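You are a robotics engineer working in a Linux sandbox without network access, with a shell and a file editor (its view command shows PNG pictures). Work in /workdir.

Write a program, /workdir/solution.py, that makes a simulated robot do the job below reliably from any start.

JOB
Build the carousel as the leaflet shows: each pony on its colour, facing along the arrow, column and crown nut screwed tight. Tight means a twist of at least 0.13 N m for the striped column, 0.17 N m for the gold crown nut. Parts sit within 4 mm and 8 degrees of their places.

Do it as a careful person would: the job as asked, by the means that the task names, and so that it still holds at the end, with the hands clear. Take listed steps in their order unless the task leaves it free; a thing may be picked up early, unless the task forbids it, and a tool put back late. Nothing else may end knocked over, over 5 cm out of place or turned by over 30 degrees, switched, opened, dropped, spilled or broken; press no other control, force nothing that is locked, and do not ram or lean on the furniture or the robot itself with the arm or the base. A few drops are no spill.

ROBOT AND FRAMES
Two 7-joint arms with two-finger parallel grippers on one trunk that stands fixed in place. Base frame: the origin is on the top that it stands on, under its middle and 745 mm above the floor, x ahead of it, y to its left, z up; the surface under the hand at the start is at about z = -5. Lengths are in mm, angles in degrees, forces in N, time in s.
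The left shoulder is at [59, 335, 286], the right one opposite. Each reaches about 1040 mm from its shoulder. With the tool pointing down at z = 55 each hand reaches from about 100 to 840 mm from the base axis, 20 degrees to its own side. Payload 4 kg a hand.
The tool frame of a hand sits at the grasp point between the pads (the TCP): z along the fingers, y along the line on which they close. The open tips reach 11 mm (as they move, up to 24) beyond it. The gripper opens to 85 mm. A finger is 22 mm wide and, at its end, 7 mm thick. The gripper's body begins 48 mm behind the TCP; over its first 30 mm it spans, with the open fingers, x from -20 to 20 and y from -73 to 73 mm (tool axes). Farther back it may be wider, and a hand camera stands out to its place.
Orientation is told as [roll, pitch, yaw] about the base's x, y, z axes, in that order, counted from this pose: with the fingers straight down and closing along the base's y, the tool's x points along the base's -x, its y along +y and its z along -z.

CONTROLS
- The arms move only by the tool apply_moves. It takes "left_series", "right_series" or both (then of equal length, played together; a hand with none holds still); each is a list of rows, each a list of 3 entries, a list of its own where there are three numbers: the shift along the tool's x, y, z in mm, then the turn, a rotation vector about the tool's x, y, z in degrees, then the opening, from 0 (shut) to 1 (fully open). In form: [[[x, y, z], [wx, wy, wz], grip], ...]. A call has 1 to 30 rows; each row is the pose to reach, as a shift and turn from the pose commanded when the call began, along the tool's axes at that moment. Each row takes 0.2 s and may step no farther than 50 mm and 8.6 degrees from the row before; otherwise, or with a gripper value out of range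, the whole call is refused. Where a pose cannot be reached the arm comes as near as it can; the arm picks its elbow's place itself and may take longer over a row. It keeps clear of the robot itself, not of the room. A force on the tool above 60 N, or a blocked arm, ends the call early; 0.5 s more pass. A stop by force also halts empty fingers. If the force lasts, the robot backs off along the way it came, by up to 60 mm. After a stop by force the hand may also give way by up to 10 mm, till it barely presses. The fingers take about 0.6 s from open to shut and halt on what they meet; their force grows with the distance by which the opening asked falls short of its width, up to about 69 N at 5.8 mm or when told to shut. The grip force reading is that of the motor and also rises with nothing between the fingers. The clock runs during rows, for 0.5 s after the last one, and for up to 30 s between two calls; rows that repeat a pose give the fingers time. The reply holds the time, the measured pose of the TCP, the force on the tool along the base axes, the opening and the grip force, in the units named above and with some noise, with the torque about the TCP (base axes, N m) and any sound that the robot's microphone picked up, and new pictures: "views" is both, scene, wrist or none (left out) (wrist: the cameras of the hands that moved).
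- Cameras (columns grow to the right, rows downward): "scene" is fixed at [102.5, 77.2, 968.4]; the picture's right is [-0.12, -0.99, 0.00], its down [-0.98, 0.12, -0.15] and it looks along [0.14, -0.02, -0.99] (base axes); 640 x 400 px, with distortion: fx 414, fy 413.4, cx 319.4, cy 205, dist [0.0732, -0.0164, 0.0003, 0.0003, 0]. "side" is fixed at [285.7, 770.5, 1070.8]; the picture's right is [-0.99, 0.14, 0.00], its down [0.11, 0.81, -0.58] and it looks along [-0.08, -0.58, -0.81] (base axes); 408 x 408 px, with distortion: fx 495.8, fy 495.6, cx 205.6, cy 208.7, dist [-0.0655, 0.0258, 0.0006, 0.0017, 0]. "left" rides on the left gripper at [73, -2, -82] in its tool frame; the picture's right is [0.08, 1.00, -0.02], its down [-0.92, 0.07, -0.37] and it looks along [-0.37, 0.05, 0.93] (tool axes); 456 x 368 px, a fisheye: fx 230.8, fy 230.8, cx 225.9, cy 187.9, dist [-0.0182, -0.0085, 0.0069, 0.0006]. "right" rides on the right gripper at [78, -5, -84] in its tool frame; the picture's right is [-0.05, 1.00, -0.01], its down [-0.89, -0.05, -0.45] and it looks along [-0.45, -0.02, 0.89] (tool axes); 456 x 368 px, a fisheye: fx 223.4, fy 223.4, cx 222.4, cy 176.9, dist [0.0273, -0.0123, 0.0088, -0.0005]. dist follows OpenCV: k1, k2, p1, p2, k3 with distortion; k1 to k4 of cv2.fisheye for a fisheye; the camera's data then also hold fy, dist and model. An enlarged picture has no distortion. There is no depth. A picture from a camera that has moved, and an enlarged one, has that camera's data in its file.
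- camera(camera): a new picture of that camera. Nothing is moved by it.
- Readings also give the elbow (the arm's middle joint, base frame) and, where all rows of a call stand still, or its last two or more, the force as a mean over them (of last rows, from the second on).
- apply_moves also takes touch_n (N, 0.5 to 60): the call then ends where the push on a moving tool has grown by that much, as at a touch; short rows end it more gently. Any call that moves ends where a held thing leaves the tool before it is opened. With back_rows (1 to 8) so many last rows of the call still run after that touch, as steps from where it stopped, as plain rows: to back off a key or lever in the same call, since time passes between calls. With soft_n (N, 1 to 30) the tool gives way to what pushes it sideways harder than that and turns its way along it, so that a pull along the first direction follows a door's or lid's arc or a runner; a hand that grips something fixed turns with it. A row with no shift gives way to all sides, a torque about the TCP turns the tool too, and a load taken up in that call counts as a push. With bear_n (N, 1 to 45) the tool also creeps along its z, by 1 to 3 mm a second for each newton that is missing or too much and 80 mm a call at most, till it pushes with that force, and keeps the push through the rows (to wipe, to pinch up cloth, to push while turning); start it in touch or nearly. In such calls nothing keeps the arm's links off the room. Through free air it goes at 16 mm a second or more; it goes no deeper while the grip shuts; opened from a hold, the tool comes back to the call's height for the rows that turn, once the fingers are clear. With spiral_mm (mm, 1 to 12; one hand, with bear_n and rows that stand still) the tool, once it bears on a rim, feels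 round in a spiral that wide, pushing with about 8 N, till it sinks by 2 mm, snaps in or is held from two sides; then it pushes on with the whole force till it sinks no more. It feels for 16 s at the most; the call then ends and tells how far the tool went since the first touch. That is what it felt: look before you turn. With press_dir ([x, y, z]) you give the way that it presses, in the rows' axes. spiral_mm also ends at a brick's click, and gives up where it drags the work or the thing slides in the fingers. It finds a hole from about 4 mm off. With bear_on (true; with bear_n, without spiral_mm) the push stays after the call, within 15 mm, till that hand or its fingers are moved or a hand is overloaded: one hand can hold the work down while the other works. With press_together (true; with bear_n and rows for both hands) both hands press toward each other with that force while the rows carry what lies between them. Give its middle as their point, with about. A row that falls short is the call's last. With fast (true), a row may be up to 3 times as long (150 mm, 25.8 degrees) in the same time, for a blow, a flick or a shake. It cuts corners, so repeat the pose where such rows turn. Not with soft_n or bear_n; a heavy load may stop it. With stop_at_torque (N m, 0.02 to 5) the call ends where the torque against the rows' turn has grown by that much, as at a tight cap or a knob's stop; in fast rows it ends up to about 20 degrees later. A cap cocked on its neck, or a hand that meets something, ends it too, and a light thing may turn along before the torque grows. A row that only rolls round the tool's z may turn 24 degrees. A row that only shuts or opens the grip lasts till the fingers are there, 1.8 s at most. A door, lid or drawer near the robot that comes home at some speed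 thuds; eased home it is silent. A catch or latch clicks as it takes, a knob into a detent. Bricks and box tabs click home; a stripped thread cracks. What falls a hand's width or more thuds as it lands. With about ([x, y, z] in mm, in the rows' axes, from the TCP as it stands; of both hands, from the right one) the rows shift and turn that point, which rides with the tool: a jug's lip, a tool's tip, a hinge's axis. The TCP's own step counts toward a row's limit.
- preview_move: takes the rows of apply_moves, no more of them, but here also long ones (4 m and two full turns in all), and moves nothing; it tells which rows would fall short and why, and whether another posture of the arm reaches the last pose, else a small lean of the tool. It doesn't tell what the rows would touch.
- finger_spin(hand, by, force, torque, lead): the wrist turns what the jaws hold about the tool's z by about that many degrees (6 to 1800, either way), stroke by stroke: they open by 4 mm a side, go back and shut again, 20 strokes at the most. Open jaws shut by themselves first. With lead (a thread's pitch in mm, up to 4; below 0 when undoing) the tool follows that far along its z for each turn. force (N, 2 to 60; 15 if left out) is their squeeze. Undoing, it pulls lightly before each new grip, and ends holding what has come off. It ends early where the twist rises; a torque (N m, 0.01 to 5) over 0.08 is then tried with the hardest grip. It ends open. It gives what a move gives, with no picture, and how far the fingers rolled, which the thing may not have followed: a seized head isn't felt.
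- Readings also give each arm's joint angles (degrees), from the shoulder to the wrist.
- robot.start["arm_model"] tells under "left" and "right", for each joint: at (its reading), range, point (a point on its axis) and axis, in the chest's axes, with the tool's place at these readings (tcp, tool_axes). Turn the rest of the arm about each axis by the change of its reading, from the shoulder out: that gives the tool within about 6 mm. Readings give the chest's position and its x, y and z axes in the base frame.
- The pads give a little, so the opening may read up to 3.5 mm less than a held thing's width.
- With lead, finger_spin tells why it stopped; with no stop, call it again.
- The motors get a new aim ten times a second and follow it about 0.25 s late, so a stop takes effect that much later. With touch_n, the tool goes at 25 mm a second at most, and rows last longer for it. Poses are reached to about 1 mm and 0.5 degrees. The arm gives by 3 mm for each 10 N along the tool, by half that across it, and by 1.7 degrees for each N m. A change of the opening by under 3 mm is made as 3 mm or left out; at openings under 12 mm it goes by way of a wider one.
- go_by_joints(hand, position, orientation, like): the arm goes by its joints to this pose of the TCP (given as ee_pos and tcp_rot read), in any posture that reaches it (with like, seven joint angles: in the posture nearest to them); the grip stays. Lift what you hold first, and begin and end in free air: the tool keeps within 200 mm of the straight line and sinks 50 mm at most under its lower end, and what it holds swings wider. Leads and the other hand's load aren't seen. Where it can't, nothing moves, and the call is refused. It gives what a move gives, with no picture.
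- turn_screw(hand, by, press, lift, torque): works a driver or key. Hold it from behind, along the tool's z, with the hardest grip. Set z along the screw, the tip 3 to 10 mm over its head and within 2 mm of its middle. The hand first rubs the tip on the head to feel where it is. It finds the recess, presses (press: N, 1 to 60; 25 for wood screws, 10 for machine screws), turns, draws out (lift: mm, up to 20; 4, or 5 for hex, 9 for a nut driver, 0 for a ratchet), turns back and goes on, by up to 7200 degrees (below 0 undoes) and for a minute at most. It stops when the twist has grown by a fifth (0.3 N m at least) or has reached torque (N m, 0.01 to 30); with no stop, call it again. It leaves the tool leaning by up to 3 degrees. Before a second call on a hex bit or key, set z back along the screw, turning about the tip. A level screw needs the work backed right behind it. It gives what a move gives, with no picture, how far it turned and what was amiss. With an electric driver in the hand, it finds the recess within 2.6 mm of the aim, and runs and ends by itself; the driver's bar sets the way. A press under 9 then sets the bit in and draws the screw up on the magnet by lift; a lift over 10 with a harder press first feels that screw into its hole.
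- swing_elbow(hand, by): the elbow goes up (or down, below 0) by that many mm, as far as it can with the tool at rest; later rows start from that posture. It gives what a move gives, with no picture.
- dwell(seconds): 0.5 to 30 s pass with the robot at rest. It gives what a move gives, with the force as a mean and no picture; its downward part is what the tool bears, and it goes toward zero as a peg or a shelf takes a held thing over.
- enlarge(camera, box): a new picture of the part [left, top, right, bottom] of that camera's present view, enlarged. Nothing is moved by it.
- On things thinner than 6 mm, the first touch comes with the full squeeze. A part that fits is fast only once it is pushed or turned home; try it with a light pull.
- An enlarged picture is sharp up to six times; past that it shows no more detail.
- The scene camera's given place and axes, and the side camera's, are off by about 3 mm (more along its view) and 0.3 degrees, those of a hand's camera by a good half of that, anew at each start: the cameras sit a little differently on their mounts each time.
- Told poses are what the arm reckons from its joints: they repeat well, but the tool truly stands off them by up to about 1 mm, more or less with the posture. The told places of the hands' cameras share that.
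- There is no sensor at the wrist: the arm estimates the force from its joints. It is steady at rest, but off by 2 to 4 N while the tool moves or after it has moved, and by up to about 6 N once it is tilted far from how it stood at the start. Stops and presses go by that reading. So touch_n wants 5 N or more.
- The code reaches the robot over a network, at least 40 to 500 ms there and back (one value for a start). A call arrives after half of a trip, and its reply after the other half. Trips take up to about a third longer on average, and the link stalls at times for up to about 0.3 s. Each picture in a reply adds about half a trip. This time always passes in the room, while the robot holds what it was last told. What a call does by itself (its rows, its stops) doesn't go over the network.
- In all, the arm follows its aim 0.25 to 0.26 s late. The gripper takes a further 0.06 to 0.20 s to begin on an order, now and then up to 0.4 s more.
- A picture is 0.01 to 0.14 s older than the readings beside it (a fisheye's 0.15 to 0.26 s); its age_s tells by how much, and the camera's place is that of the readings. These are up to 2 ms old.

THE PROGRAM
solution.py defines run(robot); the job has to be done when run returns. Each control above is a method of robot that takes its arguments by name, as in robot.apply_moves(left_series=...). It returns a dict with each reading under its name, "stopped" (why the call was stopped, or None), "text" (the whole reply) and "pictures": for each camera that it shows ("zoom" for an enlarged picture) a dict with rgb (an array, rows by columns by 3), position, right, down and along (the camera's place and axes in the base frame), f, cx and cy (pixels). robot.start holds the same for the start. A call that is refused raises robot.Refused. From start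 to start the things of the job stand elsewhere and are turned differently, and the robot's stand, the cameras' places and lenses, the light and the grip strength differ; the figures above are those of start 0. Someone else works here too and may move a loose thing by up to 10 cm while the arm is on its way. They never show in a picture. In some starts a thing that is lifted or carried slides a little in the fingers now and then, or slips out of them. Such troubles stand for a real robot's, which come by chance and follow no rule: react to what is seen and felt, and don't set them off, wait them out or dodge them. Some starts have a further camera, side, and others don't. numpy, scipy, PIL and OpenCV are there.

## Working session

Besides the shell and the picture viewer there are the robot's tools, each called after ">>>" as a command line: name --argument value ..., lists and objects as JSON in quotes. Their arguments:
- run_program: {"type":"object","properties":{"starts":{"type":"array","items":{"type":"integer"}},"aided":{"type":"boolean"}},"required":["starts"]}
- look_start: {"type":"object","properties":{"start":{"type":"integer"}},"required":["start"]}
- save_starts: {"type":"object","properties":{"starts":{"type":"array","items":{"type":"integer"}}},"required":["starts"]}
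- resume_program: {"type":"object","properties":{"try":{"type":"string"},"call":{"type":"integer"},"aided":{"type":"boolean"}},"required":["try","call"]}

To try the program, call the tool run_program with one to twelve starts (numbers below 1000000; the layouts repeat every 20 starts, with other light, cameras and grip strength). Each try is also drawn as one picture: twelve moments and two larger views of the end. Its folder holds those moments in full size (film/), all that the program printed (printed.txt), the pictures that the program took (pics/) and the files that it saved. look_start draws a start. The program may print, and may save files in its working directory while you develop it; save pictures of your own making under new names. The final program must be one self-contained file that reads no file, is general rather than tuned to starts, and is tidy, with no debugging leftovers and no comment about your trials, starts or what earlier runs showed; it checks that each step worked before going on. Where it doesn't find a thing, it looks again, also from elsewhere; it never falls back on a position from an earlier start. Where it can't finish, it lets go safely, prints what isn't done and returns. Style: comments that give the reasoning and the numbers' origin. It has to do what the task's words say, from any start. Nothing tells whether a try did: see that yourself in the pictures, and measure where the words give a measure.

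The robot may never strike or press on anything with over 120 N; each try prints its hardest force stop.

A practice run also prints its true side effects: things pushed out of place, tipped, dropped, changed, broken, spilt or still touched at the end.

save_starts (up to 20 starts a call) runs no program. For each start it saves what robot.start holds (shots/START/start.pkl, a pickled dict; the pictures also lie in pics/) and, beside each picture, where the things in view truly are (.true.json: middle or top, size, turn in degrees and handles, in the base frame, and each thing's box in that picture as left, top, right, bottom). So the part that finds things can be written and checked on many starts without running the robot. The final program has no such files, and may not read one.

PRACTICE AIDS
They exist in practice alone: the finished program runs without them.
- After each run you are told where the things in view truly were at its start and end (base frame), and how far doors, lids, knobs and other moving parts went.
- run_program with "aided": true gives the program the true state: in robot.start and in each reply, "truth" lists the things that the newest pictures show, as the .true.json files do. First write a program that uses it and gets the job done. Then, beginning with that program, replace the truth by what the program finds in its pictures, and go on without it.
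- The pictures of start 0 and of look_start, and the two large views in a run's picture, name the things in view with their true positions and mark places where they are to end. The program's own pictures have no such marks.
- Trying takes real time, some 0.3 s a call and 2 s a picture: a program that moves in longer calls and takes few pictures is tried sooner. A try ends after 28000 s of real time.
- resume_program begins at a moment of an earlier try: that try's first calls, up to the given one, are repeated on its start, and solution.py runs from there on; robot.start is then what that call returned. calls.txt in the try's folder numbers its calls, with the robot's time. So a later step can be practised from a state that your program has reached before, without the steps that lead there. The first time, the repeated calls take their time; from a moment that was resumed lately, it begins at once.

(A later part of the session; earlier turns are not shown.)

```bash
cd /workdir; cat src/a_geometry.py src/b_shapes.py src/d_arm.py
```

```text
import contextlib
import dataclasses
import functools
import itertools
import math

import cv2
import numpy as np
from scipy.spatial import ConvexHull
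from scipy.spatial.transform import Rotation

X, Y, Z = np.eye(3)


class Setback(Exception):
    """A step did not work; it may be tried again."""


class NoWay(Setback):
    """A hand cannot get there from where it is."""


# ---------------------------------------------------------------- geometry
# Poses are 4 x 4 matrices; lengths are in mm and angles in degrees.

def unit(v):
    return np.asarray(v, float) / np.linalg.norm(v, axis=-1, keepdims=True)


def frame(origin=(0, 0, 0), axes=np.eye(3)):
    pose = np.eye(4)
    pose[:3, :3], pose[:3, 3] = axes, origin
    return pose


def shift(x=0.0, y=0.0, z=0.0):
    return frame((x, y, z))


def turn(axis, degrees):
    return frame(axes=Rotation.from_rotvec(unit(axis) * degrees, degrees=True).as_matrix())


def inverse(pose):
    return frame(-pose[:3, :3].T @ pose[:3, 3], pose[:3, :3].T)


def place(pose, points):
    return np.asarray(points) @ pose[:3, :3].T + pose[:3, 3]


def turn_vector(pose):
    return Rotation.from_matrix(pose[:3, :3]).as_rotvec(degrees=True)


def apart(a, b):
    """Distance and angle between two poses."""
    step = inverse(a) @ b
    return np.linalg.norm(step[:3, 3]), np.linalg.norm(turn_vector(step))


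def between(a, b, share):
    step = inverse(a) @ b
    axes = Rotation.from_rotvec(turn_vector(step) * share, degrees=True).as_matrix()
    return a @ frame(step[:3, 3] * share, axes)


def steps(total, longest):
    """The sums of equal steps, none longer than that, which make up the total."""
    return np.linspace(0, total, 1 + max(1, math.ceil(abs(total) / longest)))[1:]


def heading(pose):
    return math.degrees(math.atan2(pose[1, 0], pose[0, 0]))


def lean(pose):
    return math.degrees(math.acos(np.clip(pose[2, 2], -1, 1)))


def wrap(degrees, period=360.0):
    return (degrees + period / 2) % period - period / 2


def upright(origin, degrees=0.0):
    return frame(origin) @ turn(Z, degrees)


POINTING_DOWN = turn(Y, 180)    # the tool's axes at roll = pitch = yaw = 0


# ------------------------------------------------------------------ shapes
# A shape is a list of convex pieces, each a colour and its corner points.

class Shape:
    def __init__(self, pieces):
        self.pieces = [(colour, np.array(corners, float)) for colour, corners in pieces]
        self.colours = np.array([colour for colour, _ in pieces] + ["nothing"])
        self.corners = np.vstack([corners for _, corners in self.pieces])
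        self.low, self.high = self.corners.min(0), self.corners.max(0)
        self.middle = (self.low + self.high) / 2
        self.radius = np.linalg.norm(self.corners - self.middle, axis=1).max()
        self.slack = max(1.6, self.radius / 30)    # how far off a rough match may be
        planes, edges, self.owners = [], [], []
        for number, (_, corners) in enumerate(self.pieces):
            hull = ConvexHull(corners)
            planes.append(np.unique(hull.equations.round(6), axis=0))
            normals = hull.equations[:, :3]
            for face, k in itertools.product(range(len(normals)), range(3)):
                other = hull.neighbors[face, k]
                if face < other and normals[face] @ normals[other] < 0.99999:
                    edges.append([*corners[np.delete(hull.simplices[face], k)], normals[face], normals[other]])
                    self.owners.append(number)
        self.edges, self.owners = np.array(edges), np.array(self.owners)
        self.planes = np.vstack(planes).astype(np.float32)
        self.firsts = np.cumsum([0] + [len(p) for p in planes[:-1]])

    def skin(self):
        """Points a few millimetres apart along all edges."""
        spacing = max(3, self.radius / 50)
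        points = np.vstack([np.linspace(a, b, 2 + int(np.linalg.norm(b - a) / spacing)) for a, b, _, _ in self.edges])
        return points[np.unique(np.round(points / spacing), axis=0, return_index=True)[1]]

    def filling(self):
        """Points strewn through the shape, and the piece that each lies in."""
        points = np.random.default_rng(0).uniform(self.low, self.high, (3000, 3))
        depths = np.maximum.reduceat(points @ self.planes[:, :3].T + self.planes[:, 3], self.firsts, axis=1)
        inside = np.flatnonzero(depths.min(1) < 0)[:150]
        return points[inside], depths[inside].argmin(1)

    def anchor(self, colour):
        return np.vstack([corners for name, corners in self.pieces if name == colour]).mean(0)

    def hit(self, eye, points):
        """The piece (-1: none) that each ray from the eye meets first, and at what share of the way to its point."""
        slope = (points - eye).astype(np.float32) @ self.planes[:, :3].T + np.float32(1e-9)
        share = -(self.planes @ np.r_[eye, 1].astype(np.float32)) / slope
        enters = np.maximum.reduceat(np.where(slope < 0, share, 0), self.firsts, axis=1)
        leaves = np.minimum.reduceat(np.where(slope > 0, share, np.inf), self.firsts, axis=1)
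        enters[(enters >= leaves) | (enters <= 0)] = np.inf
        return np.where(np.isfinite(enters.min(1)), enters.argmin(1), -1), enters.min(1)

    def gap(self, points, enough):
        """About how far the nearest of the points lies outside the shape, but no more than enough."""
        points = points[((points > self.low - enough) & (points < self.high + enough)).all(1)]
        heights = points.astype(np.float32) @ self.planes[:, :3].T + self.planes[:, 3]
        return np.maximum.reduceat(heights, self.firsts, axis=1).min(initial=enough)

    def outline(self, eye, spacing, finest):
        """Points on the borders of colour that the eye sees, with their outward normals and inner colours."""
        a, b, n1, n2 = self.edges.transpose(1, 0, 2)
        rim = np.flatnonzero(np.sum((eye - a) * n1, 1) * np.sum((eye - a) * n2, 1) < 0)
        ends = np.r_[0, np.cumsum(np.linalg.norm(np.cross(b - a, unit(a - eye))[rim], axis=1))]
        share, index = np.modf(np.interp(np.arange(spacing / 2, ends[-1], spacing), ends, np.arange(len(ends))))
        index = rim[index.astype(int)]
        points = a[index] + share[:, None] * (b - a)[index]
        normals = unit(np.cross((b - a)[index], points - eye))
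        normals *= np.sign(np.sum(normals * (n1 + n2)[index], 1))[:, None]
        deeper, inner, outer = (self.hit(eye, points + side * normals)[0] for side in (-finest, -0.3, 0.3))
        colours = self.colours[inner]
        seen = (inner == self.owners[index]) & (colours == self.colours[deeper]) & (colours != self.colours[outer])
        return points[seen], normals[seen], colours[seen]


def block(xs, ys, zs):
    return list(itertools.product(xs, ys, zs))


def lathe(profile, angles=range(0, 360, 15)):
    """A profile of (radius, z) swept about z."""
    return [(r * math.cos(a), r * math.sin(a), z) for r, z in profile for a in np.radians(angles)]


def plate(outline, half):
    """An outline of (x, z) with a half thickness along y."""
    return [(x, y, z) for x, z in outline for y in (-half, half)]


def tip_reach(opening):
    """How far the fingertips lie beyond the TCP: they swing on 57.5 mm links, from 11 mm open to 24 mm shut."""
    return math.sqrt(57.5**2 - (opening / 2 - 5.7)**2) - 33


@functools.lru_cache(maxsize=None)
def gripper_shape(opening, first=0, last=None):
    """The hand in its tool frame, or a run of its pieces: two pads, two fingers, links, body and camera."""
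    y, z = opening / 2, tip_reach(opening)
    finger = [(11, [(y, z), (y + 7.5, z), (y + 7.5, z - 37.5), (y, z - 37.5)]),
              (8, [(y + 7, z - 5), (y + 13, z - 11), (y + 16, z - 38), (y + 7, z - 38)]),
              (14, [(y + 14, z - 34), (y + 32, z - 47), (60 + y / 3, -55 - y / 2), (60 + y / 4, -94), (25, -94)]),
              (20, [(y + 1, z - 39), (y + 14, z - 39), (y + 15, z - 48), (20, -84), (6, -78)])]
    pieces = [[(x, side * v, w) for v, w in outline for x in (-half, half)]
              for half, outline in finger for side in (-1, 1)]
    pieces += [block((-31, 31), (-22, 22), [-63]) + block((-32, 32), (-43, 43), (-78, -105)),
               lathe([(39, -100), (46, -145), (46, -330)], range(0, 360, 30)),
               block((-54, -34), (-22, 22), (-122, -86)),
               block((0, 80), (-48, 48), (-168, -142)),
               block((30, 100), (-22, 22), (-125, -86))]
    return Shape([("black", piece) for piece in pieces[first:last]])


def pads_shape():
    """The fully open pads in detail, with their rounded tips."""
    tip = [(side * (6.2 + 4.7 * math.cos(a)), 6.2 + 4.7 * math.sin(a))
           for side in (-1, 1) for a in np.radians([0, 30, 60, 90])]
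    pad = np.array(plate(tip + [(-10.9, -26.5), (10.9, -26.5)], 3.3))
    return Shape([("black", pad + side * 45.5 * Y) for side in (-1, 1)])


# The kit's parts at their nominal size (platform 160 mm across, column 130 mm
# high), as measured in enlarged pictures. Each has its origin under its axis.

DECK = 22.0    # height of the platform's deck, in which its origin lies
PONY_COLOURS = ("teal", "purple", "pink", "yellow")    # in the leaflet's order
SOCKETS = {colour: turn(Z, angle) @ shift(x=53) @ turn(Z, 90)    # x runs along the arrow
           for colour, angle in zip(PONY_COLOURS, (0, 90, 270, 180))}


def platform_shape():
    around = range(0, 360, 6)
    arrow = [(x, y, z) for x, y in [(-20, -12), (-20, 12), (12, -12), (12, 12), (30, 0)] for z in (0, 0.1)]
    pieces = [("red", lathe([(80.1, -19.5), (80.1, -2.5)], around)),
              ("wood", lathe([(80, -2.5), (80, -0.6), (79.4, 0)], around)),
              ("gold", lathe([(5, 0), (5, 6.7), (3.4, 11.3)]))]
    for colour, socket in SOCKETS.items():
        pieces += [(colour, place(socket, arrow)), ("black", place(socket, block((-4.2, 4.2), (-4.2, 4.2), (0.1, 0.2))))]
    return Shape(pieces)


def column_shape():
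    bands = itertools.pairwise([13, 21.2, 26.2, 35.4, 40.4, 49.5, 54.5, 63.7, 68.7, 74.2])
    return Shape([("gold", lathe([(15, 0), (15, 8), (12, 13)])),
                  *[(colour, lathe([(radius, low), (radius, high)]))
                    for (colour, radius), (low, high) in zip(itertools.cycle([("cream", 12), ("brick", 12.2)]), bands)],
                  ("gold", lathe([(12, 74.2), (15, 81.5), (14, 82.7)])),
                  ("gold", lathe([(4.7, 82.7), (4.7, 126.5), (3.4, 130)]))])


def pony_shape(colour):
    coat = [[(-18.7, 59.1), (-16.2, 61.6), (9, 61.6), (16.6, 52.9), (16.7, 49.2), (11.4, 45.6), (-11.1, 45.6),
             (-18.9, 48.4)],
            [(-18.9, 48.4), (-23.7, 33.7), (-19.2, 32.2), (-11.1, 45.6)],
            [(11.4, 45.6), (20.8, 32.9), (24.6, 35.2), (16.7, 49.2)],
            [(9, 61.6), (12.2, 74), (19.6, 67.2), (16.6, 52.9)],
            [(12.2, 74), (17.7, 77.9), (30.3, 68.8), (27.7, 64), (19.6, 67.2)]]
    hair = [[(4.3, 61.8), (7.9, 75.3), (13.5, 81.6), (15.9, 78.8), (8.1, 61.3)],
            [(-18.5, 59.9), (-24.8, 60.5), (-29, 49.4), (-27.7, 48.3), (-21.2, 53.4)]]
    return Shape([("gold", block((-4, 4), (-4, 4), (0, 20.2))),
                  ("gold", lathe([(2.5, 20.2), (2.5, 96), (1.7, 97)], range(0, 360, 30))),
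                  ("gold", plate([(-8.3, 52.6), (2.4, 52.6), (3.5, 61.9), (-9.7, 61.9)], 6)),
                  *[(colour, plate(outline, 5.4)) for outline in coat],
                  *[("white", plate(outline, 2.7)) for outline in hair]])


def canopy_shape():
    sectors = [(colour, lathe([(0, 0), (79.5, 0), (79.5, 10.2), (15.8, 29), (0, 29)], np.linspace(a, a + 30, 5)))
               for colour, a in zip(itertools.cycle(("white", "red")), range(0, 360, 30))]
    return Shape(sectors + [("red", lathe([(15.8, 29), (15.8, 44.8)])), ("black", lathe([(5.3, 44.8), (5.3, 44.9)]))])


def nut_shape():
    return Shape([("gold", lathe([(12.6, 0), (13.7, 2.6), (13.7, 14.9), (10, 23.2), (4.5, 32)])),
                  ("black", lathe([(3.2, 32), (3.2, 32.1)])), ("black", lathe([(5.2, -0.1), (5.2, 0)]))])


def pennant_shape():
    knob = [(6 * math.sin(a), 53 + 6 * math.cos(a)) for a in np.radians(range(0, 181, 30))]
    return Shape([("white", lathe([(2.6, 0), (3, 1), (3, 48)], range(0, 360, 30))), ("blue", lathe(knob, range(0, 360, 30))),
                  ("blue", plate([(2.5, 29.5), (2.5, 47.1), (29.8, 38.8)], 1.1))])


PONY_STANDS = [shift(x, y) for x in (-270, -170) for y in (-75, 10)]


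def board_shape():
    """The board's green top, in which its origin lies, with its rim, the stands and the column's dowel."""
    return Shape([("wood", block((-330, 330), (-140, 140), (-5.6, -0.1))),
                  ("green", block((-325, 325), (-135, 135), (-0.1, 0))),
                  *[("wood", place(stand, block((-17, 17), (-17, 17), (0, 13.5)))) for stand in PONY_STANDS],
                  ("wood", place(shift(-220, 90), block((-15, 15), (-15, 15), (0, 13.5)))),
                  ("wood", place(shift(150, -85), lathe([(4, 0), (4, 13.5)], range(0, 360, 45))))])


@functools.lru_cache(maxsize=None)
def surroundings_shape(wary):
    """In the board's frame: the table, the leaning leaflet, and the table's ends, where other things stand.

    Where there is no other way, the ends are left out and a finger may brush the leaflet, which stands loose.
    """
    edge = 175 if wary else 190
    pieces = [block((-700, 700), (-600, 500), (-60, -5.7)),
              block((-520, 520), (edge, 400), [-5]) + block((-520, 520), (edge + 120, 400), [275]),
              block((-700, -430), (-150, 400), (0, 215)), block((410, 700), (-400, 400), (0, 215)),
              block((365, 410), (-90, 150), (-5, 25))]
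    return Shape([("wood", piece) for piece in pieces[:None if wary else 2]])


def trunk_shape():
    """In the base frame: the camera mast with its foot, and the arms' bases, with the berth that the robot keeps."""
    around = range(0, 360, 30)
    pieces = [lathe([(53, -15), (53, 70)], around), block((-110, 78), (-30, 30), (60, 135)),
              lathe([(18, 135), (60, 900)], around),
              *[np.add(lathe([(63, -15), (63, 350)], around), (59, side * 335, 0)) for side in (-1, 1)]]
    return Shape([("black", piece) for piece in pieces])


# -------------------------------------------------------------------- arms

OPEN = 85.0      # the gripper's full opening
TOUCH = 7.0      # N; the force reading wanders by up to 4 N in motion


class Chain:
    """An arm's kinematics: a ball joint at the shoulder, a hinge at the elbow and a ball joint at the wrist."""

    def __init__(self, start, side):
        model = start["arm_model"][side]
        link = frame(start["chest position"], np.array(start["chest axes"]).T)
        self.points, self.axes = [], []    # with all joints at zero, where the arm points straight up
        for point, axis, angle in zip(np.array(model["point"]), model["axis"], model["at"]):
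            self.points.append(place(link, point))
            self.axes.append(unit(link[:3, :3] @ axis))
            link = link @ frame(point) @ turn(axis, -angle) @ frame(-point)
        self.tool = link @ frame(model["tcp"], Rotation.from_matrix(np.array(model["tool_axes"]).T).as_matrix())
        self.low, self.high = np.array(model["range"]).T
        self.low[3] = 20    # a stretched arm could not lift what it has taken
        self.signs = np.sign(np.sum(self.axes, axis=1))
        self.shoulder = np.r_[self.points[0][:2], self.points[1][2]]
        self.upper, self.fore, self.hand = np.diff([p[2] for p in self.points[1::2]] + [self.tool[2, 3]])

    def forward(self, joints):
        link = np.eye(4)
        for point, axis, angle in zip(self.points, self.axes, joints):
            link = link @ frame(point) @ turn(axis, angle) @ frame(-point)
        return link @ self.tool

    def posture(self, pose):
        """Joint angles for a tool pose, elbow up, and a strain that grows near the joints' limits (inf: no way)."""
        reach = place(pose, -self.hand * Z) - self.shoulder
        span = np.linalg.norm(reach)
        cosine = (span**2 - self.upper**2 - self.fore**2) / (2 * self.upper * self.fore)
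        if abs(cosine) >= 1:
            return None, math.inf
        bend, ahead = math.acos(cosine), reach / span
        foot = (span**2 + self.upper**2 - self.fore**2) / (2 * span)
        swing = np.arange(-40.0, 41.0, 10.0)    # of the elbow about the line from shoulder to wrist
        out = Rotation.from_rotvec(np.outer(swing, ahead), degrees=True).apply(unit(Z - ahead[2] * ahead))
        along = (foot * ahead + math.sqrt(self.upper**2 - foot**2) * out) / self.upper
        hinge = np.cross(out, ahead)
        shoulder = np.stack([np.cross(hinge, along), hinge, along], -1)
        forearm = shoulder @ Rotation.from_rotvec(bend * Y).as_matrix()
        wrist = forearm.transpose(0, 2, 1) @ pose[:3, :3] @ self.tool[:3, :3].T

        def zyz(m, sign):
            return np.c_[np.arctan2(sign * m[:, 1, 2], sign * m[:, 0, 2]), sign * np.arccos(m[:, 2, 2].clip(-1, 1)),
                         np.arctan2(sign * m[:, 2, 1], -sign * m[:, 2, 0])]

        joints = self.signs * np.degrees(np.c_[zyz(shoulder, np.where(shoulder[:, 2, 0] < 0, 1, -1)),
                                               np.full(len(swing), bend), zyz(wrist, 1)])
        # Room to the limits, in units of what the short moves around a pose may use up.
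        room = np.minimum((joints - self.low) / [15, 10, 15, 10, 15, 6, 12], (self.high - joints) / [15, 10, 15, 2, 15, 5, 12])
        elbow = self.shoulder + self.upper * along
        links = np.concatenate([np.linspace(end, elbow, 9) for end in (self.shoulder, self.shoulder + reach)])
        for post, berth in (((0, 0), 75), (self.shoulder[:2] * (1, -1), 105)):    # the mast, and the other arm when parked
            room = np.c_[room, (np.linalg.norm(links[..., :2] - post, axis=2).min(0) - berth) / 15]
        strain = np.where(room.min(1) > 1, np.maximum(0, 3 - room).sum(1) + np.abs(swing) / 10, math.inf)
        return joints[strain.argmin()], strain.min()


def enlarge(robot, camera, lens, pose, points):
    """An enlarged picture of the points, by a camera with this lens at this pose; None if they are out of view."""
    local = place(inverse(pose), points)
    across = np.hypot(local[:, 0], local[:, 1]) + 1e-9
    angle = np.arctan2(across, local[:, 2]).clip(0, 1.4)
    radius = angle if lens.get("model") == "fisheye" else np.tan(angle)
    radius = radius * (1 + lens["dist"][0] * radius**2) if "dist" in lens else radius
    pixels = [lens["cx"], lens["cy"]] + lens["f"] * local[:, :2] * (radius / across)[:, None]
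    limit = np.array(lens["rgb"].shape[1::-1])
    middle, half = (pixels.max(0) + pixels.min(0)) / 2, np.maximum(np.ptp(pixels, axis=0), limit[0] / 7) / 2
    low, high = np.clip([middle - half, middle + half], 0, limit).round().astype(int)
    if min(high - low) < 25:
        return None
    return robot.enlarge(camera=camera, box=[*low.tolist(), *high.tolist()])["pictures"]["zoom"]


class Arm:
    def __init__(self, robot, side):
        self.robot, self.side = robot, side
        self.chain = Chain(robot.start, side)
        self.twists = []    # all readings of the torque about the vertical
        self.read(robot.start)
        self.opening = OPEN
        self.lens = robot.start["pictures"][side]
        self.mount = inverse(self.pose) @ camera_pose(self.lens)
        self.mount_error, self.mount_match = np.zeros(3), 0.0
        self.load = None    # the thing in the fingers, with its pose in the tool frame

    def read(self, reply):
        axes = Rotation.from_euler("xyz", reply[f"{self.side}_tcp_rot"], degrees=True).as_matrix()
        self.pose = frame(reply[f"{self.side}_ee_pos"], axes) @ POINTING_DOWN
        self.width = reply[f"{self.side}_grip_width"]
        self.joints = np.array(reply[f"{self.side}_joint angles"])
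        self.force = np.array(reply[f"{self.side}_wrist_force"])
        self.twists.append(reply[f"{self.side}_ft_torque"][2])

    def command(self, control, **arguments):
        try:
            reply = control(**arguments)
        except self.robot.Refused as refusal:
            raise NoWay(str(refusal)) from refusal
        width = self.width
        self.read(reply)
        if self.load and not self.grips():
            raise Setback(f"the {self.load.name} slipped out of the fingers")
        if self.load and self.width < width - 4:    # it may hang lower by the length of the column's spindle
            self.load.pose = frame(-45 * self.pose[2, :3]) @ self.load.pose
            raise Setback(f"the {self.load.name} slid in the fingers")
        return reply

    def grips(self):
        return self.width > self.opening + 1.2

    def hand(self, pose=None, opening=None):
        return Thing("hand", gripper_shape(round(self.width if opening is None else opening)),
                     self.pose if pose is None else pose)

    def play(self, poses, **options):
        """Moves through the poses; returns why it was stopped, if it was."""
        moves = [inverse(self.pose) @ pose for pose in poses]
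        rows = [[move[:3, 3].tolist(), turn_vector(move).tolist(), self.opening / OPEN] for move in moves]
        reply = self.command(self.robot.apply_moves, **{f"{self.side}_series": rows}, **options)
        if not reply["stopped"] and "out of reach" in reply["text"] and max(apart(self.pose, poses[-1])) > 4:
            raise NoWay(f"the {self.side} hand fell short")
        return reply["stopped"]

    def slide(self, goal, stride=25.0, **options):
        """Moves in a straight line, by at most stride mm a row."""
        far, angle = apart(self.pose, goal)
        count = min(30, max(1, math.ceil(far / stride), math.ceil(angle / 8)))
        return self.play([between(self.pose, goal, (k + 1) / count) for k in range(count)], **options)

    def settle(self, goal):
        """Comes down to a pose in steps, each of which takes up the lag that the joints' friction has left."""
        return any(self.slide(shift(z=rise) @ goal, 5, touch_n=TOUCH) for rise in (3, 1.5, 0))

    def swing(self, goal, joints):
        """Goes by the joints; in halves where the robot finds no way in one piece."""
        middle = (self.joints + joints) / 2
        halfway = self.chain.forward(middle)
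        stray = halfway[:3, 3] - (self.pose[:3, 3] + goal[:3, 3]) / 2
        short = np.abs(joints - middle).max() < 10
        if short or np.linalg.norm(stray) < 150 and stray[2] > -35:    # one call may stray 200 mm, and sink 50
            angles = Rotation.from_matrix((goal @ POINTING_DOWN)[:3, :3]).as_euler("xyz", degrees=True)
            try:
                return self.command(self.robot.go_by_joints, hand=self.side, position=goal[:3, 3].tolist(),
                                    orientation=angles.tolist(), like=joints.tolist())["stopped"]
            except NoWay:
                if short:
                    raise
        return self.swing(halfway, middle) or self.swing(goal, joints)

    def set_fingers(self, opening):
        if opening != self.opening:
            self.opening = opening
            self.play([self.pose])

    def relax(self):
        """Takes a push off the work, so that the tool does not sink when the fingers open (it gives 0.3 mm a N)."""
        for _ in range(3):
            if self.force[2] > 3:
                self.play([shift(z=0.3 * self.force[2]) @ self.pose])

    def look(self, points):
        """A view of these points. The pause lets the arm come to rest, as a picture is up to 0.26 s old."""
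        self.command(self.robot.dwell, seconds=0.5)
        picture = enlarge(self.robot, self.side, self.lens, self.pose @ self.mount, points)
        if picture is None:
            raise Setback(f"the {self.side} camera does not see the place")
        return View(picture, self.pose[:3, :3] @ self.mount_error, [self.hand()])

    def calibrate(self):
        """Finds how far the camera sits off its told place, from where it sees the open fingertips."""
        pads = Thing("pads", pads_shape(), self.pose)
        views = [self.look(place(self.pose, block((-16, 16), (side * 36, side * 55), (-18, 16)))) for side in (-1, 1)]
        for view in views:
            view.hands = [Thing("links", gripper_shape(OPEN, 2), self.pose)]
        seen, match = best_fit(align([pads], views, grid(1, 4, 4, 4)), views, [2, 2, 2, 0, 0, 0], reach=4)
        if match > max(self.mount_match, 0.55):
            self.mount_error, self.mount_match = self.mount_error - (inverse(pads.pose) @ seen.pose)[:3, 3], match
```

```bash
cd /workdir; cat src/c_vision.py src/e_kit.py
```

```text
# ------------------------------------------------------------------ vision

class Thing:
    """A shape at a pose; size holds its scale factors along its own axes."""

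    def __init__(self, name, shape, pose=None, size=(1.0, 1.0, 1.0)):
        self.name, self.shape, self.pose, self.size = name, shape, pose, np.asarray(size)

    def at(self, pose):
        return Thing(self.name, self.shape, pose, self.size)

    def to_base(self, points):
        return place(self.pose, points * self.size)

    def to_own(self, points):
        return place(inverse(self.pose), points) / self.size

    def bear(self, pose):
        """A pose that is given in the shape's own frame, in the base frame."""
        return self.pose @ frame(pose[:3, 3] * self.size, pose[:3, :3])

    @property
    def middle(self):
        return self.to_base(self.shape.middle)

    def grounded(self, pose):
        """The pose, raised or lowered till the thing would rest on z = 0."""
        return shift(z=-self.at(pose).to_base(self.shape.corners)[:, 2].min()) @ pose

    def surround(self, margin):
        """Points that frame the thing with a margin."""
        corners = self.to_base(self.shape.corners)
        return np.vstack([corners + margin * way for way in (X, -X, Y, -Y)])

    def clearance(self, others, enough):
        """About how far the thing is from the nearest of the others, but no more than enough."""
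        gap = enough
        for other in others:
            if gap > 0 and np.linalg.norm(other.middle - self.middle) < 1.1 * (self.shape.radius + other.shape.radius) + gap:
                for a, b in ((self, other), (other, self)):
                    gap = min(gap, a.shape.gap(a.to_own(b.to_base(b.shape.skin)), max(gap, 0)))
        return gap

    def meets(self, eye, points):
        """At what share of its way to each point a ray from the eye meets the thing (inf: never)."""
        return self.shape.hit(self.to_own(eye), self.to_own(points))[1]

    def hides(self, eye, points):
        return self.meets(eye, points) < 0.995

    def outline(self, view, spacing, others=()):
        """The shape's outline in the base frame, as far as the view shows it."""
        points, normals, colours = self.shape.outline(self.to_own(view.eye), spacing, 3 * view.grain(self.middle))
        points, normals = self.to_base(points), unit(normals / self.size) @ self.pose[:3, :3].T
        seen = view.shows(points)
        for other in [*view.hands, *others]:
            if seen.any():
                seen[seen] = ~other.hides(view.eye, points[seen])
        return points[seen], normals[seen], colours[seen], len(points)


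def camera_pose(picture):
    return frame(picture["position"], np.c_[picture["right"], picture["down"], picture["along"]])


class View:
    """An enlarged picture, which is a plain pinhole picture."""

    def __init__(self, picture, offset=(0, 0, 0), hands=()):
        self.rgb = cv2.GaussianBlur(picture["rgb"].astype(np.float32), (0, 0), 0.8)
        self.pose = frame(offset) @ camera_pose(picture)
        self.eye = self.pose[:3, 3]
        self.focal, self.centre = picture["f"], np.array([picture["cx"], picture["cy"]])
        self.hands = hands

    def pixels(self, points):
        local = place(inverse(self.pose), points)
        return self.centre + self.focal * local[..., :2] / np.maximum(local[..., 2:], 1)

    def shows(self, points):
        pixels = self.pixels(points)
        return ((pixels > 3) & (pixels < np.array(self.rgb.shape[1::-1]) - 4)).all(-1)

    def colour_at(self, points):
        return cv2.remap(self.rgb, self.pixels(points).astype(np.float32), None, cv2.INTER_LINEAR,
                         borderMode=cv2.BORDER_REPLICATE)

    def on_plane(self, pixels, height):
        """Where the rays through these pixels reach that height."""
        rays = np.c_[(pixels - self.centre) / self.focal, np.ones(len(pixels))] @ self.pose[:3, :3].T
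        return self.eye + rays * (height - self.eye[2]) / np.minimum(rays[:, 2:], -0.01)

    def grain(self, point):
        """The size of a pixel at this point."""
        return place(inverse(self.pose), point)[2] / self.focal


# Each colour as log(red / green) and log(blue / green), which shading leaves
# alone, counted from white under the room's warm light.
WHITE = (0.05, -0.12)
HUES = {"blue": (-0.38, 0.45), "brick": (0.5, -0.17), "cream": (0.09, -0.11), "gold": (0.2, -0.66),
        "green": (-0.17, -0.17), "pink": (0.38, 0.15), "purple": (0.24, 0.42), "red": (0.75, 0.05),
        "teal": (-0.58, -0.05), "white": (0.02, -0.03), "wood": (0.11, -0.21), "yellow": (0.16, -0.75)}


def likeness(rgb, colour):
    """How much each pixel looks like the colour, from 0 to 1. Cameras differ most in how strong a hue comes out."""
    if colour == "black":
        return 1 / (1 + (rgb.mean(-1) / 100)**4)
    r, g, b = np.moveaxis(np.log(rgb + 10), -1, 0)
    red, blue = r - g - WHITE[0], b - g - WHITE[1]
    usual = math.hypot(*HUES[colour])
    along = (red * HUES[colour][0] + blue * HUES[colour][1]) / usual
    across = (red * HUES[colour][1] - blue * HUES[colour][0]) / usual
    nearest = np.clip(along, 0.8 * usual, 2.5 * usual)
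    return 1 / (1 + (((along - nearest)**2 + across**2) / (0.16 + 0.15 * nearest)**2)**2)


def edge_evidence(inner, outer, deeper, colours):
    """Evidence, from 0 to 1, of a border between two pixels with the row's colour inside it.

    A change of hue counts more than one of brightness, which a shadow makes too.
    """
    r, g, b = np.moveaxis((inner - outer) / (inner + outer + 24), -1, 0)
    contrast = 4 * (r * r + g * g + b * b) - 11 / 9 * (r + g + b)**2
    alike = np.zeros(contrast.shape)
    for colour in set(colours):
        alike[colours == colour] = likeness(deeper[colours == colour], colour)
    return contrast / (contrast + 0.06**2) * (0.1 + 0.9 * alike)


def edges_across(view, points, normals, colours, reach):
    """Offsets along the normals, and for each point and offset the evidence (0 to 1) that its border lies there."""
    step = max(view.grain(points.mean(0)), reach / 25)
    count = math.ceil(reach / step) + 3
    offsets = step * np.arange(-count, count + 1)
    rgb = view.colour_at(points[:, None] + offsets[:, None] * normals[:, None])
    change = np.linalg.norm(rgb[:, 1:-3] - rgb[:, 3:-1], axis=-1)
    before, here, after = change[:, :-2], change[:, 1:-1], change[:, 2:]
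    peak = (here > before) & (here >= after)
    exact = offsets[3:-3] + step * peak * (after - before) / np.maximum(2 * (2 * here - before - after), 1e-6)
    inside = offsets[3:-3, None] - max(3 * step, 1.2)    # a part's very rim mirrors the room
    deeper = view.colour_at(points[:, None] + inside * normals[:, None])
    return exact, peak * edge_evidence(rgb[:, 1:-5], rgb[:, 5:-1], deeper, colours)


def fit(thing, views, spread, others=(), about=None, reach=6.0, size_spread=(0, 0)):
    """Moves a thing till its outline lies on the views' edges. Returns it, and the share of the outline that does.

    spread tells how far the pose may be off: three shifts and three turns, in the frame about.
    """
    if about is None:
        about = frame(thing.middle)
    spread = np.r_[spread[:3], np.radians(spread[3:]), size_spread]
    first, state, match = thing, np.zeros(8), 0.0
    for blur in np.geomspace(reach / 2, 0.3, 7):
        rows, whole = [], 0
        for view in views:
            points, normals, colours, count = thing.outline(view, 1.5, others)
            whole += max(len(points), min(0.4 * count, 120))
            if len(points):
                lever, normal = place(inverse(about), points), normals @ about[:3, :3]
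                grow = thing.to_own(points) * (normals @ thing.pose[:3, :3])
                slopes = np.c_[normal, np.cross(lever, normal), grow[:, :2].sum(1), grow[:, 2]] * spread
                width = max(blur, 0.7 * view.grain(points.mean(0)))
                rows.append((slopes, width, *edges_across(view, points, normals, colours, 3 * width + 1)))
        step = np.zeros(8)
        for _ in range(8):
            stiffness, pull, match = np.eye(8), -state.copy(), 0.0
            for slopes, width, offsets, evidence in rows:
                near = evidence * np.exp(-0.5 * ((offsets - (slopes @ step)[:, None]) / width)**2)
                weights, aims = near.max(1), offsets[np.arange(len(near)), near.argmax(1)]
                match += weights.sum() / whole
                weighted = slopes.T * weights / (4 * width**2)
                stiffness, pull = stiffness + weighted @ slopes, pull + weighted @ aims
            step = np.linalg.solve(stiffness, pull)
        state += step
        change = state * spread
        move = frame(change[:3], Rotation.from_rotvec(change[3:6]).as_matrix())
        thing = Thing(first.name, first.shape, about @ move @ inverse(about) @ first.pose, first.size + change[[6, 6, 7]])
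    return thing, match


def grid(step, *counts):
    """Shifts on a grid, so many steps to either side along each axis."""
    return step * np.array(list(itertools.product(*[range(-n, n + 1) for n in counts])), float)


def rough_match(view, outline, shifts, slack):
    """For each shift, the share of an outline that comes within slack of an edge."""
    points, normals, colours, count = outline
    if not len(points):
        return np.zeros(len(shifts))
    inner, outer = (view.colour_at((points + side * normals)[:, None] + shifts) for side in (-slack, slack))
    return edge_evidence(inner, outer, inner, colours).sum(0) / max(len(points), 0.6 * count)


def align(guesses, views, shifts, others=(), count=1):
    """The guesses that suit the views best, each moved by the best of the shifts."""
    tried = []
    for guess in guesses:
        slack = guess.shape.slack
        spacing = slack * (2 if len(guesses) == 1 else 3)
        match = sum(rough_match(view, guess.outline(view, spacing, others), shifts, slack) for view in views)
        tried.append((match.max(), guess.at(frame(shifts[match.argmax()]) @ guess.pose)))
    return [guess for _, guess in sorted(tried, key=lambda entry: -entry[0])[:count]]


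def best_fit(guesses, *arguments, lead=0.05, **options):
    """The fit from the first guess, which is the likeliest, unless another is clearly better."""
    fits = [fit(guess, *arguments, **options) for guess in guesses]
    return max(fits, key=lambda entry: entry[1] + lead * (entry is fits[0]))


def colour_spots(view, colour, radius):
    """Pixels around which edges of this colour run in several directions, with their strengths.

    Straight borders and wood grain, which run one way only, do not count.
    """
    logs = np.log(view.rgb + 10)
    dx, dy = (cv2.Sobel(logs, -1, *order, scale=0.25) for order in ((1, 0), (0, 1)))
    tensor = np.stack([np.sum(a * b, -1) for a, b in ((dx, dx), (dy, dy), (dx, dy))])
    tensor *= cv2.dilate(likeness(view.rgb, colour), np.ones((3, 3))) / (tensor[0] + tensor[1] + 0.15**2)
    blur = 0.7 * radius / view.grain(view.on_plane(np.array([view.rgb.shape[1::-1]]) / 2, 0)[0])
    xx, yy, xy = (cv2.GaussianBlur(layer, (0, 0), blur) for layer in tensor)
    strength = xx + yy - np.hypot(xx - yy, 2 * xy)
    rows, columns = np.nonzero((strength == cv2.dilate(strength, np.ones((9, 9)))) & (strength > 0.003))
    return np.c_[columns, rows], strength[rows, columns]


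def has_colour(thing, view, colour, rivals):
    """Whether a thing's pieces of this colour look no more like one of the rival colours."""
    corners = np.array([corners.mean(0) for name, corners in thing.shape.pieces if name == colour])
    rgb = view.colour_at(thing.to_base(corners)[:, None] + grid(1.5, 1, 1, 1))
    return max(rivals, key=lambda rival: likeness(rgb, rival).sum() * (1.3 if rival == colour else 1)) == colour


def set_at(thing, view, pixel, colour, rests):
    """The best guesses for a thing in one of its resting poses, with its piece of that colour near the pixel."""
    marks = [thing.at(rest).to_base(thing.shape.anchor(colour)) for rest in rests]
    guesses = [thing.at(frame(view.on_plane(pixel[None], mark[2])[0] - mark) @ rest) for rest, mark in zip(rests, marks)]
    return align(guesses, [view], grid(1.4 * thing.shape.slack, 5, 5, 0), count=4)


def tumble(thing, views, colour, points):
    """The best guesses for a thing in any attitude, with its piece of that colour near one of the points.

    The best of many random poses climb, in ever smaller steps, to where the thing covers most of its own colours.
    """
    random, (marks, pieces) = np.random.default_rng(0), thing.shape.filling
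    colours, kinds = np.unique(thing.shape.colours[pieces], return_inverse=True)
    anchor = thing.shape.anchor(colour) * thing.size
    charts = [np.stack([cv2.GaussianBlur(likeness(view.rgb, name), (0, 0), 1 / view.grain(points[0])) for name in colours])
              for view in views]

    def cover(turns, origins):
        cloud, total = origins[:, None] + (marks * thing.size - anchor) @ turns.inv().as_matrix(), 0
        for view, chart in zip(views, charts):
            pixels = view.pixels(cloud).clip(0, np.array(chart.shape[:0:-1]) - 1).astype(int)
            spread = pixels - pixels.mean(1, keepdims=True)
            extent = np.abs(np.linalg.det(spread.transpose(0, 2, 1) @ spread))**0.25
            total += extent * (chart[kinds, pixels[..., 1], pixels[..., 0]].mean(1) - 0.35)
        return total

    turns, origins = Rotation.from_quat(random.normal(size=(8000, 4))), random.normal(random.choice(points, 8000), 3)
    best = np.argsort(cover(turns, origins))[-40:]
    for stride in np.geomspace(4, 0.7, 12):
        steps = random.normal(0, stride, (2, 40 * 25, 3)) * (np.arange(40 * 25) % 25 > 0)[:, None]
        turns = Rotation.from_rotvec(3 * steps[0], degrees=True) * turns[best.repeat(25)]
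        origins = origins[best.repeat(25)] + steps[1]
        best = cover(turns, origins).reshape(40, 25).argmax(1) + 25 * np.arange(40)
    guesses = [thing.at(frame(origins[k], turns[k].as_matrix()) @ frame(-anchor)) for k in best]
    return align(guesses, views, grid(1.5, 1, 1, 1), count=4)


# --------------------------------------------------------------------- kit

@dataclasses.dataclass
class Grip:
    """The fingers close across a part's axis."""
    height: float          # of the point on the axis that is held
    width: float           # of the part there
    bite: float            # how far the fingertips reach beyond that point
    gape: float = 16.0     # how much wider than the part they open
    aside: float = 0.0     # how far the point lies off the pads' middle
    over: float = 0.0      # how far the hand stays off the axis, so that the tips clear the floor
    tilts: tuple = (0, 15, -15, 30, -30)
    swivels: tuple = (0,)  # turns about the vertical, for a part that lies
    ahead: float = 0.0     # how far the point lies off the axis, along the part's x

    @property
    def point(self):
        return np.array([self.ahead, 0, self.height])

    def tool_pose(self, size, azimuth=0.0, tilt=0.0, spin=0.0):
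        """The tool in the part's frame. With no tilt it comes from the part's top; it tilts towards the azimuth."""
        return (frame(self.point * size) @ turn(Z, azimuth) @ shift(x=self.over) @ turn(Y, tilt) @ POINTING_DOWN
                @ shift(-self.aside, 0, self.bite - tip_reach(self.width)) @ turn(Z, spin))


@dataclasses.dataclass
class Seat:
    """A place where a part can be put."""
    base: str              # the thing that bears it
    pose: np.ndarray       # of the part, in that thing's frame
    depth: float = 0.0     # how far the part sinks after it has met the mouth; 0 on a plain floor
    sweep: float = 0.0     # the turn that the hand is to make with it there
    toll: float = 0.0      # what else speaks against it

    def turned(self, degrees):
        return dataclasses.replace(self, pose=upright(self.pose[:3, 3], degrees) @ frame(axes=self.pose[:3, :3]))


@dataclasses.dataclass
class Kind:
    shape: Shape
    colour: str                   # by which it is sought
    patch: float                  # radius of the patch of that colour
    period: float = 360.0         # it looks the same after this turn about its axis; 0 if it is round
    tilts: tuple = ()             # in which it can lie
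    top_grip: Grip = None         # when it stands
    side_grips: tuple = ()        # when it lies
    rough_grips: tuple = ()       # good enough to fetch it from a cramped place


FROM_TOP, FROM_FOOT = (35, 45, 55, 62, 70, 80, 90), (90, 105, 120, 135)
IN_SIGHT = FROM_TOP[1:]    # at 35 degrees the hand's camera would see a thin part end on, and not how it hangs
ALL_ROUND = range(30, 360, 30)


def corner_grip(height, width, tilts, swivels=(0,)):
    """For a thin part on the floor: the pads' lowest corner, rounded by 4.7 mm, takes it."""
    return Grip(height, width, 4.7, 7, 6.2 if tilts in (FROM_TOP, IN_SIGHT) else -6.2, 1.5, tilts, swivels)


# A lying pony can be fetched by its foot, by its flanks, from tail to chest, from hoof to head and from hoof to rump.
PONY_FETCHES = (corner_grip(4, 8, FROM_FOOT), corner_grip(15, 8, FROM_TOP + FROM_FOOT),
                Grip(10, 10, 5, 12, tilts=FROM_FOOT + (150, 165)), Grip(54, 12, 3, 20, tilts=FROM_TOP + FROM_FOOT),
                *[Grip(height, width, 3.5, 9, tilts=(90, 70, 110), swivels=(swivel,), ahead=ahead)
                  for ahead, height, width, swivel in ((-4, 52, 51, 0), (21, 57, 49, 90), (-18, 47, 30, 90))])
KINDS = {"board": Kind(board_shape(), "green", 300),
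         "platform": Kind(platform_shape(), "teal", 22),
         "canopy": Kind(canopy_shape(), "red", 60, 60, (), Grip(37, 31.6, 6)),
         "column": Kind(column_shape(), "gold", 18, 0, (90,), Grip(81.5, 30, 12),
                        (Grip(55, 24, 7, 12, tilts=FROM_TOP + FROM_FOOT),),
                        (Grip(12, 30, 7, 7, tilts=FROM_FOOT), Grip(30, 24, 7, 7, tilts=FROM_FOOT),
                         Grip(98, 9.4, 7, 7, tilts=FROM_TOP), Grip(120, 9.4, 7, 7, tilts=FROM_TOP))),
         **{f"{colour} pony": Kind(pony_shape(colour), colour, 25, 360, (90, -90), Grip(89, 5, 6, 10),
                                   (corner_grip(90, 5, IN_SIGHT),), PONY_FETCHES)
            for colour in PONY_COLOURS},
         "nut": Kind(nut_shape(), "gold", 16, 0, (90, 115), Grip(11, 27, 5),
                     (Grip(11, 27, 6, 12, tilts=FROM_TOP + FROM_FOOT),),
                     (Grip(14, 28, 6, 22, tilts=FROM_TOP + FROM_FOOT, swivels=ALL_ROUND),)),
         "pennant": Kind(pennant_shape(), "blue", 15, 360, (87, -87), Grip(53, 12, 5),
                         (corner_grip(22, 6, IN_SIGHT), corner_grip(53, 12, IN_SIGHT)),
                         (corner_grip(4, 6, FROM_TOP), corner_grip(9, 6, FROM_FOOT), corner_grip(53, 12, FROM_TOP, ALL_ROUND),
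                          corner_grip(29.5, 59, (70, 90), (90, 270))))}
PARTS = [name for name in KINDS if name != "board"]


def askew(name, pose):
    """The least turn about its axis by which a part in this pose looks turned."""
    return wrap(heading(pose), KINDS[name].period) if KINDS[name].period else 0


STROKE = -240.0    # one stroke of screwing, clockwise from above; the wrist rolls 350 degrees in all
THREAD = 7.4       # how far column and nut still have to go when they rest on their thread's start
PITCH = 2.4        # of both threads
TIGHT = {"column": 0.13, "nut": 0.17}    # N m, as the job asks
SEATS = {"column": Seat("platform", shift(z=THREAD), 4.6, STROKE),    # in the leaflet's order
         **{f"{colour} pony": Seat("platform", socket @ shift(z=-17), 17) for colour, socket in SOCKETS.items()},
         "canopy": Seat("column", shift(z=75.6), 47.3),
         "nut": Seat("canopy", shift(z=44.3 + THREAD), 2.8, STROKE),
         "pennant": Seat("nut", shift(z=16.8), 15.2)}
```

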